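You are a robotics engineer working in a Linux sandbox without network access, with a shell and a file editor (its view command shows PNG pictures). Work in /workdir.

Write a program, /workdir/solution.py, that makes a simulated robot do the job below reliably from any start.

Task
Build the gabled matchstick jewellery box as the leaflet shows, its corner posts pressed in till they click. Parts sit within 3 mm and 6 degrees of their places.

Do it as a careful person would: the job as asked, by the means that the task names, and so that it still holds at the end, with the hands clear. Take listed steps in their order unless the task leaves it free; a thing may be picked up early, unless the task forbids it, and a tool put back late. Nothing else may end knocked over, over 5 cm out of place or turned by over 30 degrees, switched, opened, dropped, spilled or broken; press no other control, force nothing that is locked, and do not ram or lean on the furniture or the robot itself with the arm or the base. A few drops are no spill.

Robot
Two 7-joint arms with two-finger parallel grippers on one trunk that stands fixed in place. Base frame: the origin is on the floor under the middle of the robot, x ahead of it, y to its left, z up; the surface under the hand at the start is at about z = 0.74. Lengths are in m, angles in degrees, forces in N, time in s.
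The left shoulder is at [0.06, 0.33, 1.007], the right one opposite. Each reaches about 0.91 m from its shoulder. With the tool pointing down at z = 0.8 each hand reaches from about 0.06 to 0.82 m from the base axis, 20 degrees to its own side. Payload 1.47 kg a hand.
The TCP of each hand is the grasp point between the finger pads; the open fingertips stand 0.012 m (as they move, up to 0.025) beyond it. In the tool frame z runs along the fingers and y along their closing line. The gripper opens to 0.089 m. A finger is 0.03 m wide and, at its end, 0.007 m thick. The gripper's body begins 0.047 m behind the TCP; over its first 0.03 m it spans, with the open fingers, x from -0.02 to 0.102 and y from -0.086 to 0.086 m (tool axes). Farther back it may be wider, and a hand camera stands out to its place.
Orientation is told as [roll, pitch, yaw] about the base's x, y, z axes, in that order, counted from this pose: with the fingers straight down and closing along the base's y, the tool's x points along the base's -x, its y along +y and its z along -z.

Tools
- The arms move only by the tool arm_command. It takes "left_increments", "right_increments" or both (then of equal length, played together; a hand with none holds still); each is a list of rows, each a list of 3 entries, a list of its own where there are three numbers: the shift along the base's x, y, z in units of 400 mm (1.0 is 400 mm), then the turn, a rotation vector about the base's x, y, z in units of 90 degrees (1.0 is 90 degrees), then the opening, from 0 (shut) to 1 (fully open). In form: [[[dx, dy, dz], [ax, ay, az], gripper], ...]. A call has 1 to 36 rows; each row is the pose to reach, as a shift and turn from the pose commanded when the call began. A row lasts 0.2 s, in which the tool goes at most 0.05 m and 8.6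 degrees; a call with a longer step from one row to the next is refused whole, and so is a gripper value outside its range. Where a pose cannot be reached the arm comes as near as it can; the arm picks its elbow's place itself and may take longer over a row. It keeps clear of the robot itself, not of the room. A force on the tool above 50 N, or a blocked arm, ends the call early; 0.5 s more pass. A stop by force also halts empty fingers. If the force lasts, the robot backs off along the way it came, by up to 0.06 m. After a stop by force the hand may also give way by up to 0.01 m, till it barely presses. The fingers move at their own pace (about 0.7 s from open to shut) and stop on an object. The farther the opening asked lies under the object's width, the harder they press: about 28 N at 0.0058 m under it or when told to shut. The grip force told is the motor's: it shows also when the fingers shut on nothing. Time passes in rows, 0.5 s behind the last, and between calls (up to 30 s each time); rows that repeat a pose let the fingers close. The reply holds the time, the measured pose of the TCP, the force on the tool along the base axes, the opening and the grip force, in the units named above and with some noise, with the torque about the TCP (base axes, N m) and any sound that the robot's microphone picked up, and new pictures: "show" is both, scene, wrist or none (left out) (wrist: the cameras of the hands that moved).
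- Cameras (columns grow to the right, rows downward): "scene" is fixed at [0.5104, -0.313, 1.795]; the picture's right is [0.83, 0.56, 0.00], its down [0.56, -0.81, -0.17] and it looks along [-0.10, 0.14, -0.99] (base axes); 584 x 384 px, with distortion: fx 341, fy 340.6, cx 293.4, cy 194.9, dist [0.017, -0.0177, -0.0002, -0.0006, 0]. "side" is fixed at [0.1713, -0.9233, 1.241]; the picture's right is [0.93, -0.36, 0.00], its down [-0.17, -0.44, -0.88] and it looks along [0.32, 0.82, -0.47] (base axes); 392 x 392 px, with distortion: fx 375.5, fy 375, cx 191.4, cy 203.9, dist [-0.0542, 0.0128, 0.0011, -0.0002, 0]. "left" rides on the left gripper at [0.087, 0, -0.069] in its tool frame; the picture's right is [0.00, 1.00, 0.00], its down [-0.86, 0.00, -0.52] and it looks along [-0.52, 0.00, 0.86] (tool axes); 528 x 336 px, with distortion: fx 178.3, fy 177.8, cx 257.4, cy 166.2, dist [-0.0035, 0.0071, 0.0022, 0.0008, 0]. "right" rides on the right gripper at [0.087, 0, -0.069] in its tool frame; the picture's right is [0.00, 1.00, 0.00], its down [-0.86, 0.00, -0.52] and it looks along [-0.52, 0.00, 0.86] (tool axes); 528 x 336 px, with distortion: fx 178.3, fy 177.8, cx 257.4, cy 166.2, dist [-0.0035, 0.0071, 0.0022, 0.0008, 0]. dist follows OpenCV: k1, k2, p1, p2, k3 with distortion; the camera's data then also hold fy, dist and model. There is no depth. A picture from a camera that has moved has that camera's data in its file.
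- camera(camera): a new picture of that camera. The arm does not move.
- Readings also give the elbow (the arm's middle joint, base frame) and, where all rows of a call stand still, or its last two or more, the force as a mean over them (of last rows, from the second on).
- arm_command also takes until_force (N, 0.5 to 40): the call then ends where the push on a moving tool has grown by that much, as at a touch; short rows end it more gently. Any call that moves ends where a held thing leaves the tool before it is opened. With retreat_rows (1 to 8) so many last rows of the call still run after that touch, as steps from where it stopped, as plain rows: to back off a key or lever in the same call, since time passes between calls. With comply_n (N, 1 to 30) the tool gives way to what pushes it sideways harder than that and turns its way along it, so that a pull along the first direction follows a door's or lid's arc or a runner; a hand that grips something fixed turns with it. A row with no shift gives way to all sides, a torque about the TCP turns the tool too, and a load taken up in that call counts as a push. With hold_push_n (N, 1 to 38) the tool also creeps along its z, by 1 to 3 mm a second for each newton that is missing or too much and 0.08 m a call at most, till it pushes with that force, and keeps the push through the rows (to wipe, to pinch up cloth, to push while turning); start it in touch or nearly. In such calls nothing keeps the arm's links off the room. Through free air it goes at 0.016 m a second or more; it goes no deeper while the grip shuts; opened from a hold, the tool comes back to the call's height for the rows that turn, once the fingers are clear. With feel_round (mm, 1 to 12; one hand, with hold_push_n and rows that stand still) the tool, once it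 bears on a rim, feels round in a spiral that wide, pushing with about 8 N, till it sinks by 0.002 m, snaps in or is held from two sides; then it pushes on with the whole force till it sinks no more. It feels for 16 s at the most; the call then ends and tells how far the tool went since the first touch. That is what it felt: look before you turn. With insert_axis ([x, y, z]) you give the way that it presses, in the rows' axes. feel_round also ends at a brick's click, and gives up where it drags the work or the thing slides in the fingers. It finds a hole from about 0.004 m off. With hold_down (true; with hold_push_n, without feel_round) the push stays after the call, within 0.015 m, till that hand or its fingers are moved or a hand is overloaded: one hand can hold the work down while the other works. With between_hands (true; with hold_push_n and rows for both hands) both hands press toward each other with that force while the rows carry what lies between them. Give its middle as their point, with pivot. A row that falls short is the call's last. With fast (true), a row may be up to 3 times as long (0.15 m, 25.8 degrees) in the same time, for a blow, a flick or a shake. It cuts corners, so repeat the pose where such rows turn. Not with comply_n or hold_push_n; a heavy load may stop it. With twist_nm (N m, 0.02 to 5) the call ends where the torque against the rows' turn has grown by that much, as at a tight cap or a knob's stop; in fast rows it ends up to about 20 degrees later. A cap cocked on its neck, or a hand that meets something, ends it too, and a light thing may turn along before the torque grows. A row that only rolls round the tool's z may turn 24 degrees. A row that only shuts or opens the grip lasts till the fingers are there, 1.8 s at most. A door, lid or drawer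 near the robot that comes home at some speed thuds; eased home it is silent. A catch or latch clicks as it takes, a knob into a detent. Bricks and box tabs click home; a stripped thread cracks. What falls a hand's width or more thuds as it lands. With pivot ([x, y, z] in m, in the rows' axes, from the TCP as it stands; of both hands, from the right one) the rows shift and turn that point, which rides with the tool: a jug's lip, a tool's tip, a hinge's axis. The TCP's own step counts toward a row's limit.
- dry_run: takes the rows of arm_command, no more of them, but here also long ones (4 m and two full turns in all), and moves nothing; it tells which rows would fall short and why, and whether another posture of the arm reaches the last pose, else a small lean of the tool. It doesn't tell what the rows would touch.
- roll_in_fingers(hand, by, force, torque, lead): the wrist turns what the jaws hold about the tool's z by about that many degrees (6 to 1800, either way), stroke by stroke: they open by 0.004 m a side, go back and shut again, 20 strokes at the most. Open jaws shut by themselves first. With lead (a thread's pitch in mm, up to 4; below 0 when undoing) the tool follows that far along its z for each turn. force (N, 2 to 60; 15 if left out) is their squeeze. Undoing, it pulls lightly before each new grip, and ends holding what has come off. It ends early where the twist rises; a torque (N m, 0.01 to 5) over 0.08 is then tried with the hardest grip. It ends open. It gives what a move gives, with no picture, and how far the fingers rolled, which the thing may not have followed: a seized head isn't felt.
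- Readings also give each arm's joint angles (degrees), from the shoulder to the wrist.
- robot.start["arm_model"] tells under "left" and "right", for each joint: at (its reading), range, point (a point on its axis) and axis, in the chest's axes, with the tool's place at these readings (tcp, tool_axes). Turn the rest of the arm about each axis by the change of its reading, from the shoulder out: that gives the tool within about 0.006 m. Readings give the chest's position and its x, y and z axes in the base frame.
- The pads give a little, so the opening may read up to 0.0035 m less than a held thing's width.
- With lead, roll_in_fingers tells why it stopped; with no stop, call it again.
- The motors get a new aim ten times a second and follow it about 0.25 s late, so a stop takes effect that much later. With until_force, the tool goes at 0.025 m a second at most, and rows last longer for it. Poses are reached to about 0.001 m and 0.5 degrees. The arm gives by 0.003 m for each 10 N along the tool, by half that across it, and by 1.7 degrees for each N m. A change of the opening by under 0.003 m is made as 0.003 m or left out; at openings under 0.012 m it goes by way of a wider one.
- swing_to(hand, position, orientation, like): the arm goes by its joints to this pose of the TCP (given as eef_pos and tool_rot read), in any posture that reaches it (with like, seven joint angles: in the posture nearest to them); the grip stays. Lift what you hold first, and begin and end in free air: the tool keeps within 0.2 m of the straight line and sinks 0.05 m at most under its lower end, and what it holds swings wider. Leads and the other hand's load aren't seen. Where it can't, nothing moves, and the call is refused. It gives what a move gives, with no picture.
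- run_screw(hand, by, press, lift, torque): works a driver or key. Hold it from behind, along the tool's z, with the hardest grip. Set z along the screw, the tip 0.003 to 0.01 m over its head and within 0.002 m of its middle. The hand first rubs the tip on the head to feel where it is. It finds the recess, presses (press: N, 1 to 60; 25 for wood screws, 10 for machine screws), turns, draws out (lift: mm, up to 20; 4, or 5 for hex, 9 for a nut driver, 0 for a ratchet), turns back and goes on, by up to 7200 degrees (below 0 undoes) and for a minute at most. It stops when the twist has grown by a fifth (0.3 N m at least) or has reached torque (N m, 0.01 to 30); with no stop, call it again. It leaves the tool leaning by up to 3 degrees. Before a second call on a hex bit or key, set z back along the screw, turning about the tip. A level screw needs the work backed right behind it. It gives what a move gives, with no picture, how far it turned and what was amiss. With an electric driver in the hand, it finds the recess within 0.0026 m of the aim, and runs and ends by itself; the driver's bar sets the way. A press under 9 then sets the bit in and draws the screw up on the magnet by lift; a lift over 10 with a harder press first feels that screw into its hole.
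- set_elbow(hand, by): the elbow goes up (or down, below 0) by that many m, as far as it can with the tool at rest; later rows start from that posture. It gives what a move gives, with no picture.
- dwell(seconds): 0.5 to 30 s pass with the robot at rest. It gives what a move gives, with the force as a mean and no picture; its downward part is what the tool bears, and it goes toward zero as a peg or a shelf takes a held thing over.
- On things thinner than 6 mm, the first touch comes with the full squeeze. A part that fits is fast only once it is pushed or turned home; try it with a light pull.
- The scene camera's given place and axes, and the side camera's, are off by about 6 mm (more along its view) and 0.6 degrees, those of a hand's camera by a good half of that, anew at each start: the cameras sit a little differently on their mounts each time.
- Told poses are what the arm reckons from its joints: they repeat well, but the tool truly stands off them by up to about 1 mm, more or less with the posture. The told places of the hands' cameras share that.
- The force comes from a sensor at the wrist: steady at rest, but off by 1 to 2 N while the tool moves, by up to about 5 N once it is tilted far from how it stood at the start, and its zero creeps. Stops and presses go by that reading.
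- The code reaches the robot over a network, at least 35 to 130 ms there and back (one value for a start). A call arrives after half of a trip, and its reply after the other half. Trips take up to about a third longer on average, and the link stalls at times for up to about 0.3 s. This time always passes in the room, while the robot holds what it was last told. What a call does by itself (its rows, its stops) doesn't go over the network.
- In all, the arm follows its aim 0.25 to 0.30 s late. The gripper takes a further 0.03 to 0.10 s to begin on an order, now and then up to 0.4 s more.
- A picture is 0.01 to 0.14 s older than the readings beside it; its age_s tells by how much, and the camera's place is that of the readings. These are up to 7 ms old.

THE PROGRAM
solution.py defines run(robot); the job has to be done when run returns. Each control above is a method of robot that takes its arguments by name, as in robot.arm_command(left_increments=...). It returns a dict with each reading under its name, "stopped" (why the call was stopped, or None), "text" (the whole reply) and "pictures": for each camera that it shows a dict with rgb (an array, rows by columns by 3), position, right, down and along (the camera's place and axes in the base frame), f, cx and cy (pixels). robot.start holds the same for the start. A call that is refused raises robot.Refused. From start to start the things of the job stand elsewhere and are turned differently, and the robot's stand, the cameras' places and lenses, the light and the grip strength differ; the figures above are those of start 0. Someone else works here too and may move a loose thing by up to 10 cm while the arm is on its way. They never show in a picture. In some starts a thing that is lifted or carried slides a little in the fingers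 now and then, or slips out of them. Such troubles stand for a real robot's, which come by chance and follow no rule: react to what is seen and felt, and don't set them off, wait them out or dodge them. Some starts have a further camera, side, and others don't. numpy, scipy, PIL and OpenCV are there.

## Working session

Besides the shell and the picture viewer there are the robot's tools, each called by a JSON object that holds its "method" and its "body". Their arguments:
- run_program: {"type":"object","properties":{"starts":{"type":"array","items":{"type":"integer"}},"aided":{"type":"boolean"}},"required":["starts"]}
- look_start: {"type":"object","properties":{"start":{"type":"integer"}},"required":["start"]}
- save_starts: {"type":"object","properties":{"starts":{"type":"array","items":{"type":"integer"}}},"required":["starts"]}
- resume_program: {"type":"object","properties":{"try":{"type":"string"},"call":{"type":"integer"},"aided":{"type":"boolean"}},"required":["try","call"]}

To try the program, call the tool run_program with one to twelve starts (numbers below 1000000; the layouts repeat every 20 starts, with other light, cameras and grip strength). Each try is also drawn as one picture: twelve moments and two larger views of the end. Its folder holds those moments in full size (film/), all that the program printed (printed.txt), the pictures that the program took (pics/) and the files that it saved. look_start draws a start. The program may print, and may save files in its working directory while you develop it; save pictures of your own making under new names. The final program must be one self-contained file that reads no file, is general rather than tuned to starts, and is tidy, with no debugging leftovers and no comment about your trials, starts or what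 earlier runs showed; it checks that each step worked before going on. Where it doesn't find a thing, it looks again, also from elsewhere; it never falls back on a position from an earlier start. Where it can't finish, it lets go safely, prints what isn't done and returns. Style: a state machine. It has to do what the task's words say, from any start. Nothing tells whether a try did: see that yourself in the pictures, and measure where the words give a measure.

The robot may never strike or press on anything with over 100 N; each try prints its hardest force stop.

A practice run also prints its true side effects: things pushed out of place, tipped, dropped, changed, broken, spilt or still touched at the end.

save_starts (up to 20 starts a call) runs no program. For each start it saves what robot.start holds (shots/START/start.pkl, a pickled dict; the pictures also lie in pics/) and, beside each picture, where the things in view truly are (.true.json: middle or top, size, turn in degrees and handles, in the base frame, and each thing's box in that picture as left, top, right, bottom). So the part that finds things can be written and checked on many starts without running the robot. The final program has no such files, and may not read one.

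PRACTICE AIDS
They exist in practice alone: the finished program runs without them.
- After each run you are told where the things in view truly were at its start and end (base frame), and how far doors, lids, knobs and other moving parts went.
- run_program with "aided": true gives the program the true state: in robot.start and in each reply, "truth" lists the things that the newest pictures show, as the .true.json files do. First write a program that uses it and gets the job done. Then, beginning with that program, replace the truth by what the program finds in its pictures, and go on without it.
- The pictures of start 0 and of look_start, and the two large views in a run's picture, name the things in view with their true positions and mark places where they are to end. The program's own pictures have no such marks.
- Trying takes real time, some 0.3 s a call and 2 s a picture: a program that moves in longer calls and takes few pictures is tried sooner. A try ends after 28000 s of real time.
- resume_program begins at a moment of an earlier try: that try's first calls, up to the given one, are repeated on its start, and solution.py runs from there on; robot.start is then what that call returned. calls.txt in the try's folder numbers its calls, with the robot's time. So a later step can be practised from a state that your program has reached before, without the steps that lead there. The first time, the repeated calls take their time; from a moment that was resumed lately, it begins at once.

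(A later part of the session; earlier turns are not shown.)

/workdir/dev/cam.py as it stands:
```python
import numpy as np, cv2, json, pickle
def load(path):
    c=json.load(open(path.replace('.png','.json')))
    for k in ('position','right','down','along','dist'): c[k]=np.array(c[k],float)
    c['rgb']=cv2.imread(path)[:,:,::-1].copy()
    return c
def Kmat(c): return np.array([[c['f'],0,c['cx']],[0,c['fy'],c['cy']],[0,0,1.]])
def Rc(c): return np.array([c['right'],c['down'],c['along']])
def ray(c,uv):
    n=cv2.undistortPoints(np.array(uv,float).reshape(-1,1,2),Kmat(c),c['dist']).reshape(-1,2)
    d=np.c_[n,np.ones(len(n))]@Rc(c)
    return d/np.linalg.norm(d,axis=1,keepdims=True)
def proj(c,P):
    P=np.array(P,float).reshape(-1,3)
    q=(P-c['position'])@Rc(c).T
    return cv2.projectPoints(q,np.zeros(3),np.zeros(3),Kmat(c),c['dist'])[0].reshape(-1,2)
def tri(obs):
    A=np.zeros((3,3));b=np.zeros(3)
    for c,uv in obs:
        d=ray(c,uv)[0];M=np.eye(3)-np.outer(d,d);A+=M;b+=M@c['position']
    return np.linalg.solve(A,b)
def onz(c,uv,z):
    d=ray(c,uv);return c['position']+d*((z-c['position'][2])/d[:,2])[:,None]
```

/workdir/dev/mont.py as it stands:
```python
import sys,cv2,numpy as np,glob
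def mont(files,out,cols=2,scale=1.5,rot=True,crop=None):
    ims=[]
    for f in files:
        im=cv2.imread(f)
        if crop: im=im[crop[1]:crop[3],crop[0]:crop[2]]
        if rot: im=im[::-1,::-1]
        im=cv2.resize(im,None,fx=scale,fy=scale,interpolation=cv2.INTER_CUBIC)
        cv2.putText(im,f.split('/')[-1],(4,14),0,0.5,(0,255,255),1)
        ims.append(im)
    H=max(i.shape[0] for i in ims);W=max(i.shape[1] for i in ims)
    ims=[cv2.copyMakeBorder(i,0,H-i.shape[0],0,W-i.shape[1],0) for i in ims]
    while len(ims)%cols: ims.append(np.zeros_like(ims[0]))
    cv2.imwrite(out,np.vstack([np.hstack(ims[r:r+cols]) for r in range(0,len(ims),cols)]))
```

View /workdir/v/a.png

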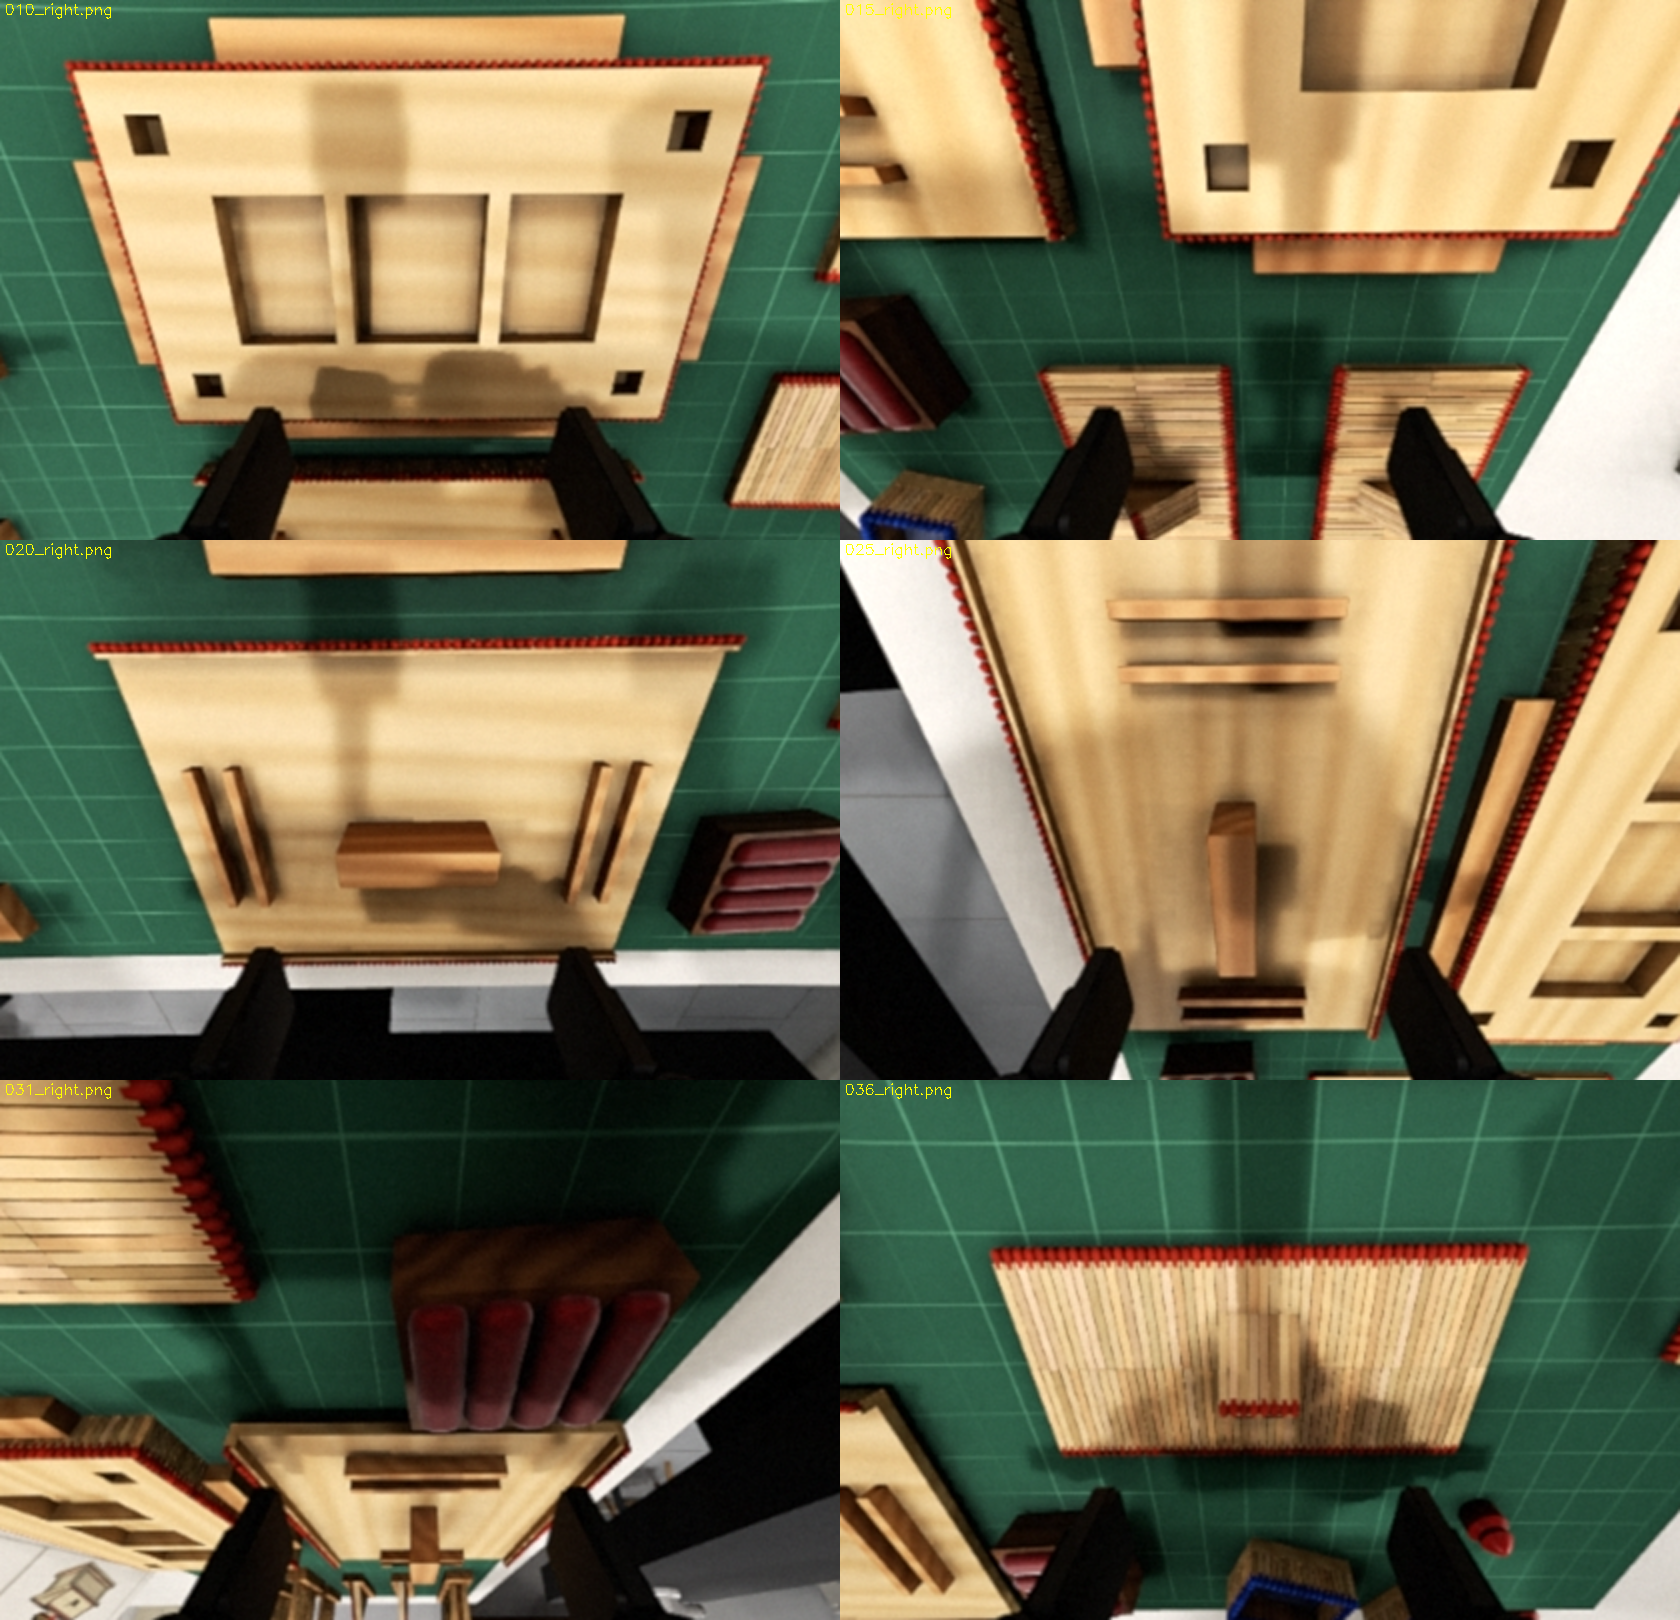

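View /workdir/v/b.png

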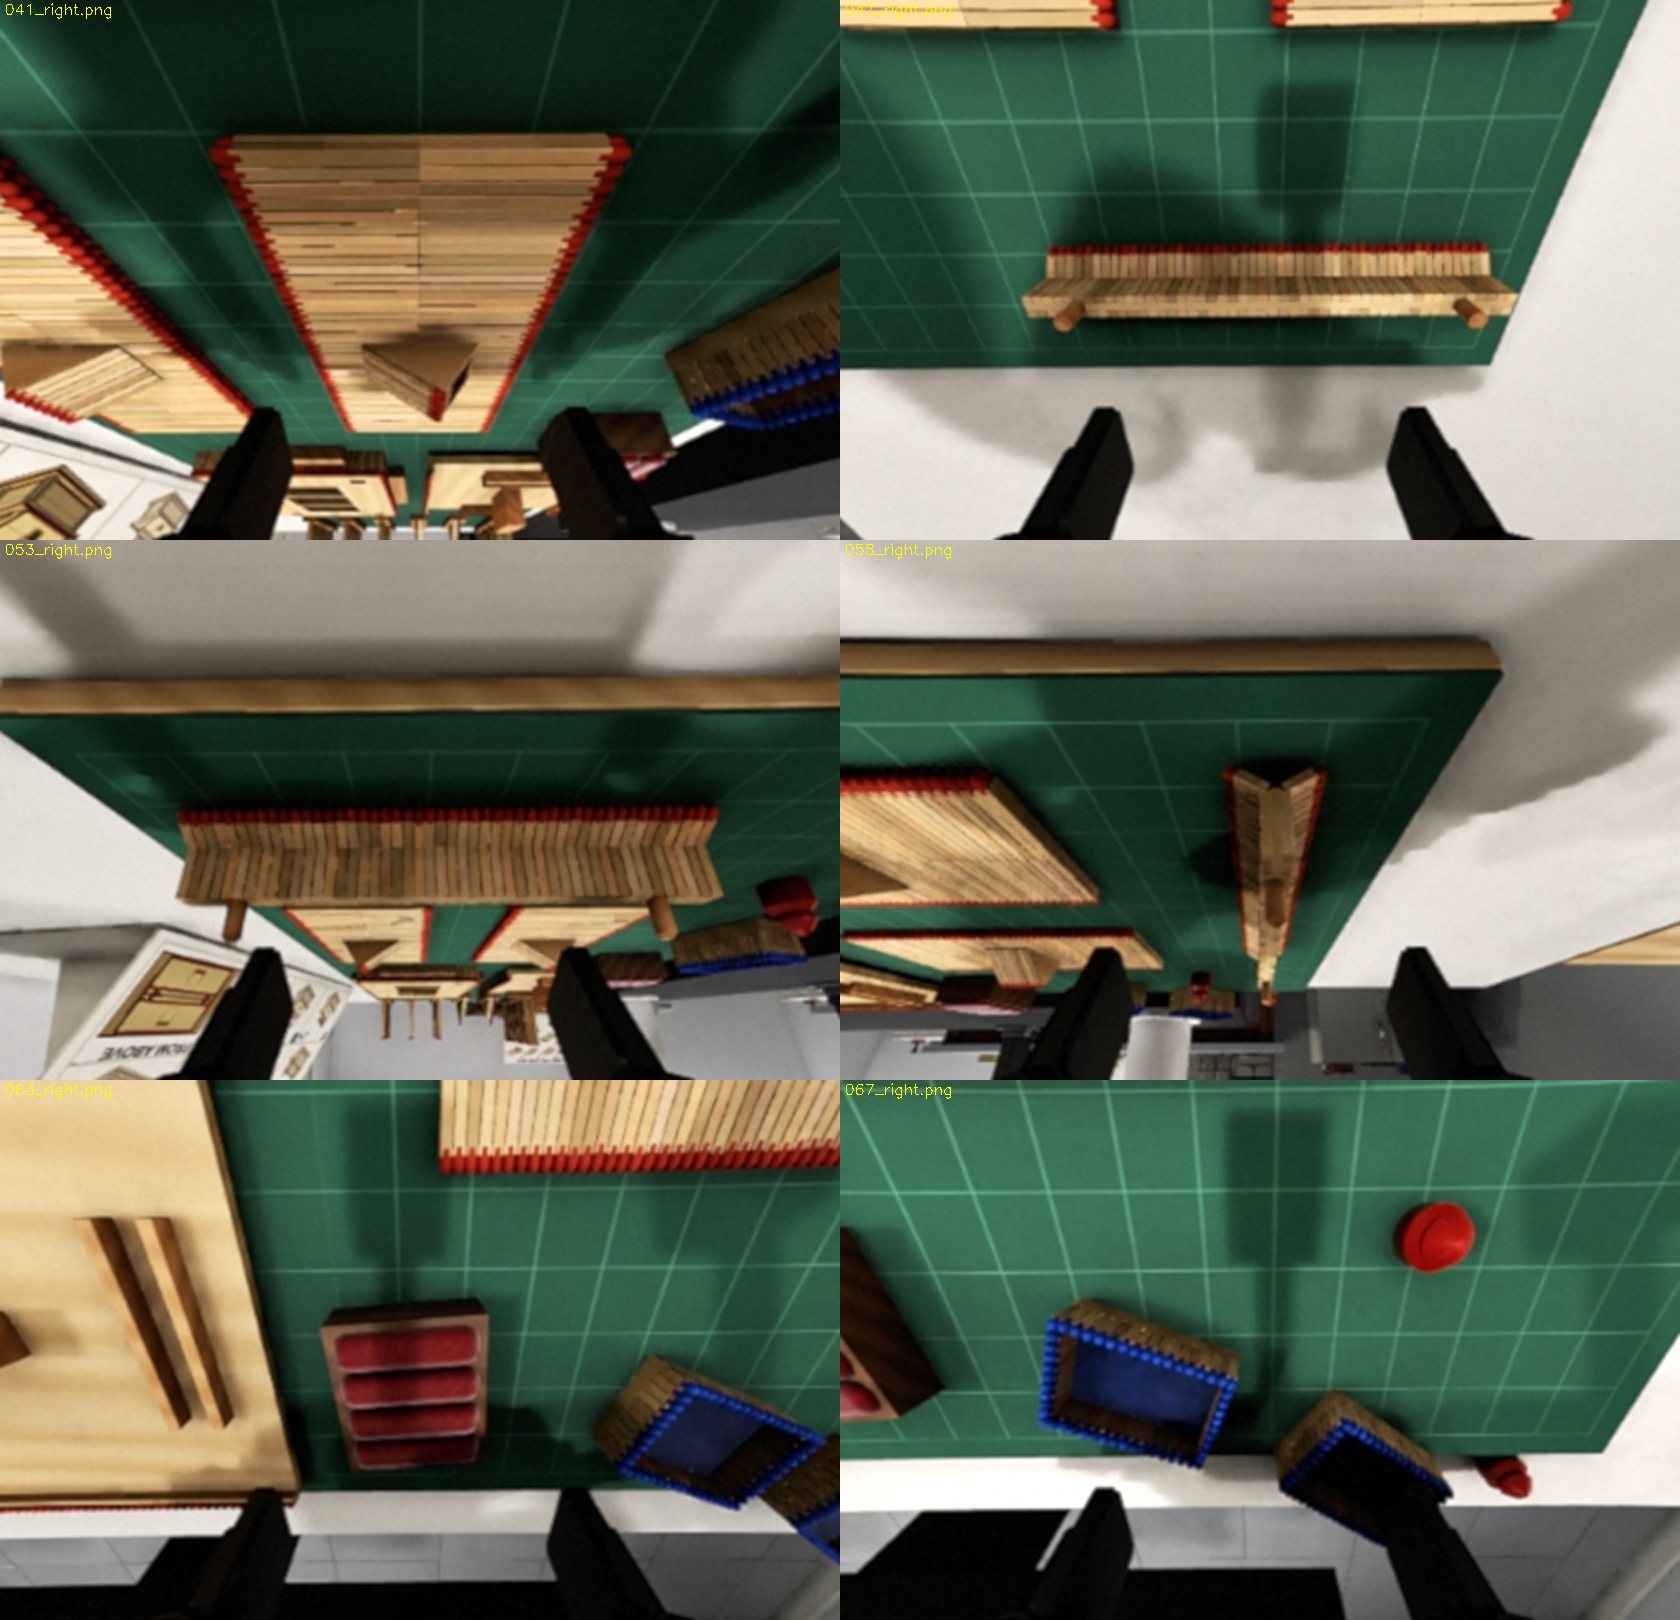

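View /workdir/v/c.png

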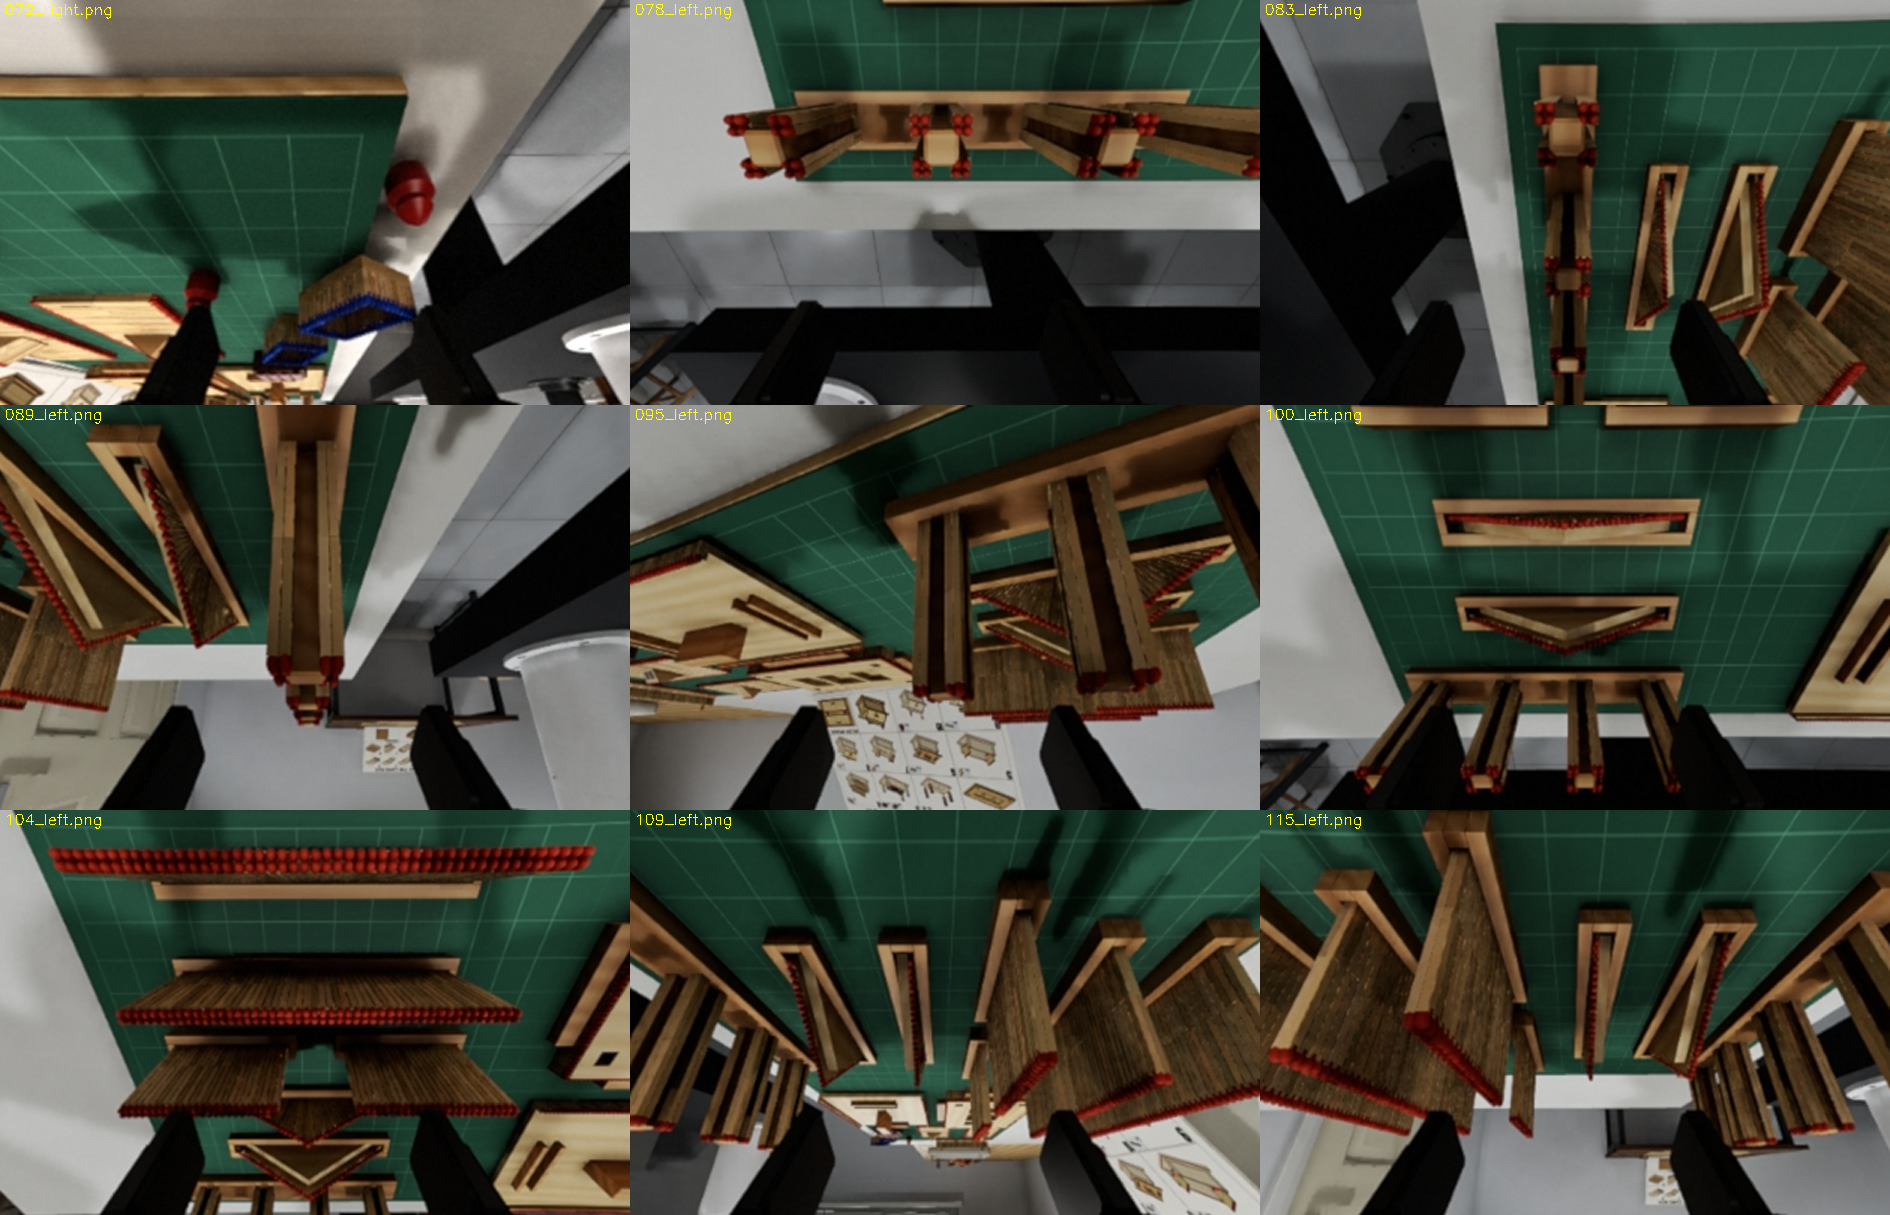

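```bash
cd /workdir
python3 -c "
import sys;sys.path.insert(0,'dev')
from cam import *
import glob
def ortho(c,x0,x1,y0,y1,z,res):
    xs=np.arange(x1,x0,-res);ys=np.arange(y1,y0,-res)
    X,Y=np.meshgrid(xs,ys,indexing='ij');P=np.c_[X.ravel(),Y.ravel(),np.full(X.size,z)]
    uv=proj(c,P).reshape(X.shape+(2,)).astype(np.float32)
    return cv2.remap(c['rgb'],uv[...,0],uv[...,1],cv2.INTER_CUBIC)
c=load('shots/0/pics/000_right.png')
o=ortho(c,0.30,0.69,-0.56,0.31,0.751,0.0005)
for x in np.arange(0.3,0.7,0.05): cv2.putText(o,'%.2f'%x,(0,int((0.69-x)/0.0005)+4),0,0.5,(255,0,0),1);cv2.line(o,(40,int((0.69-x)/0.0005)),(55,int((0.69-x)/0.0005)),(255,0,0))
for y in np.arange(-0.55,0.3,0.05): cv2.putText(o,'%.2f'%y,(int((0.31-y)/0.0005)-20,12),0,0.5,(255,0,0),1);cv2.line(o,(int((0.31-y)/0.0005),15),(int((0.31-y)/0.0005),30),(255,0,0))
cv2.imwrite('v/a.png',o[:,:,::-1])
"
```

```text
(no output)
```

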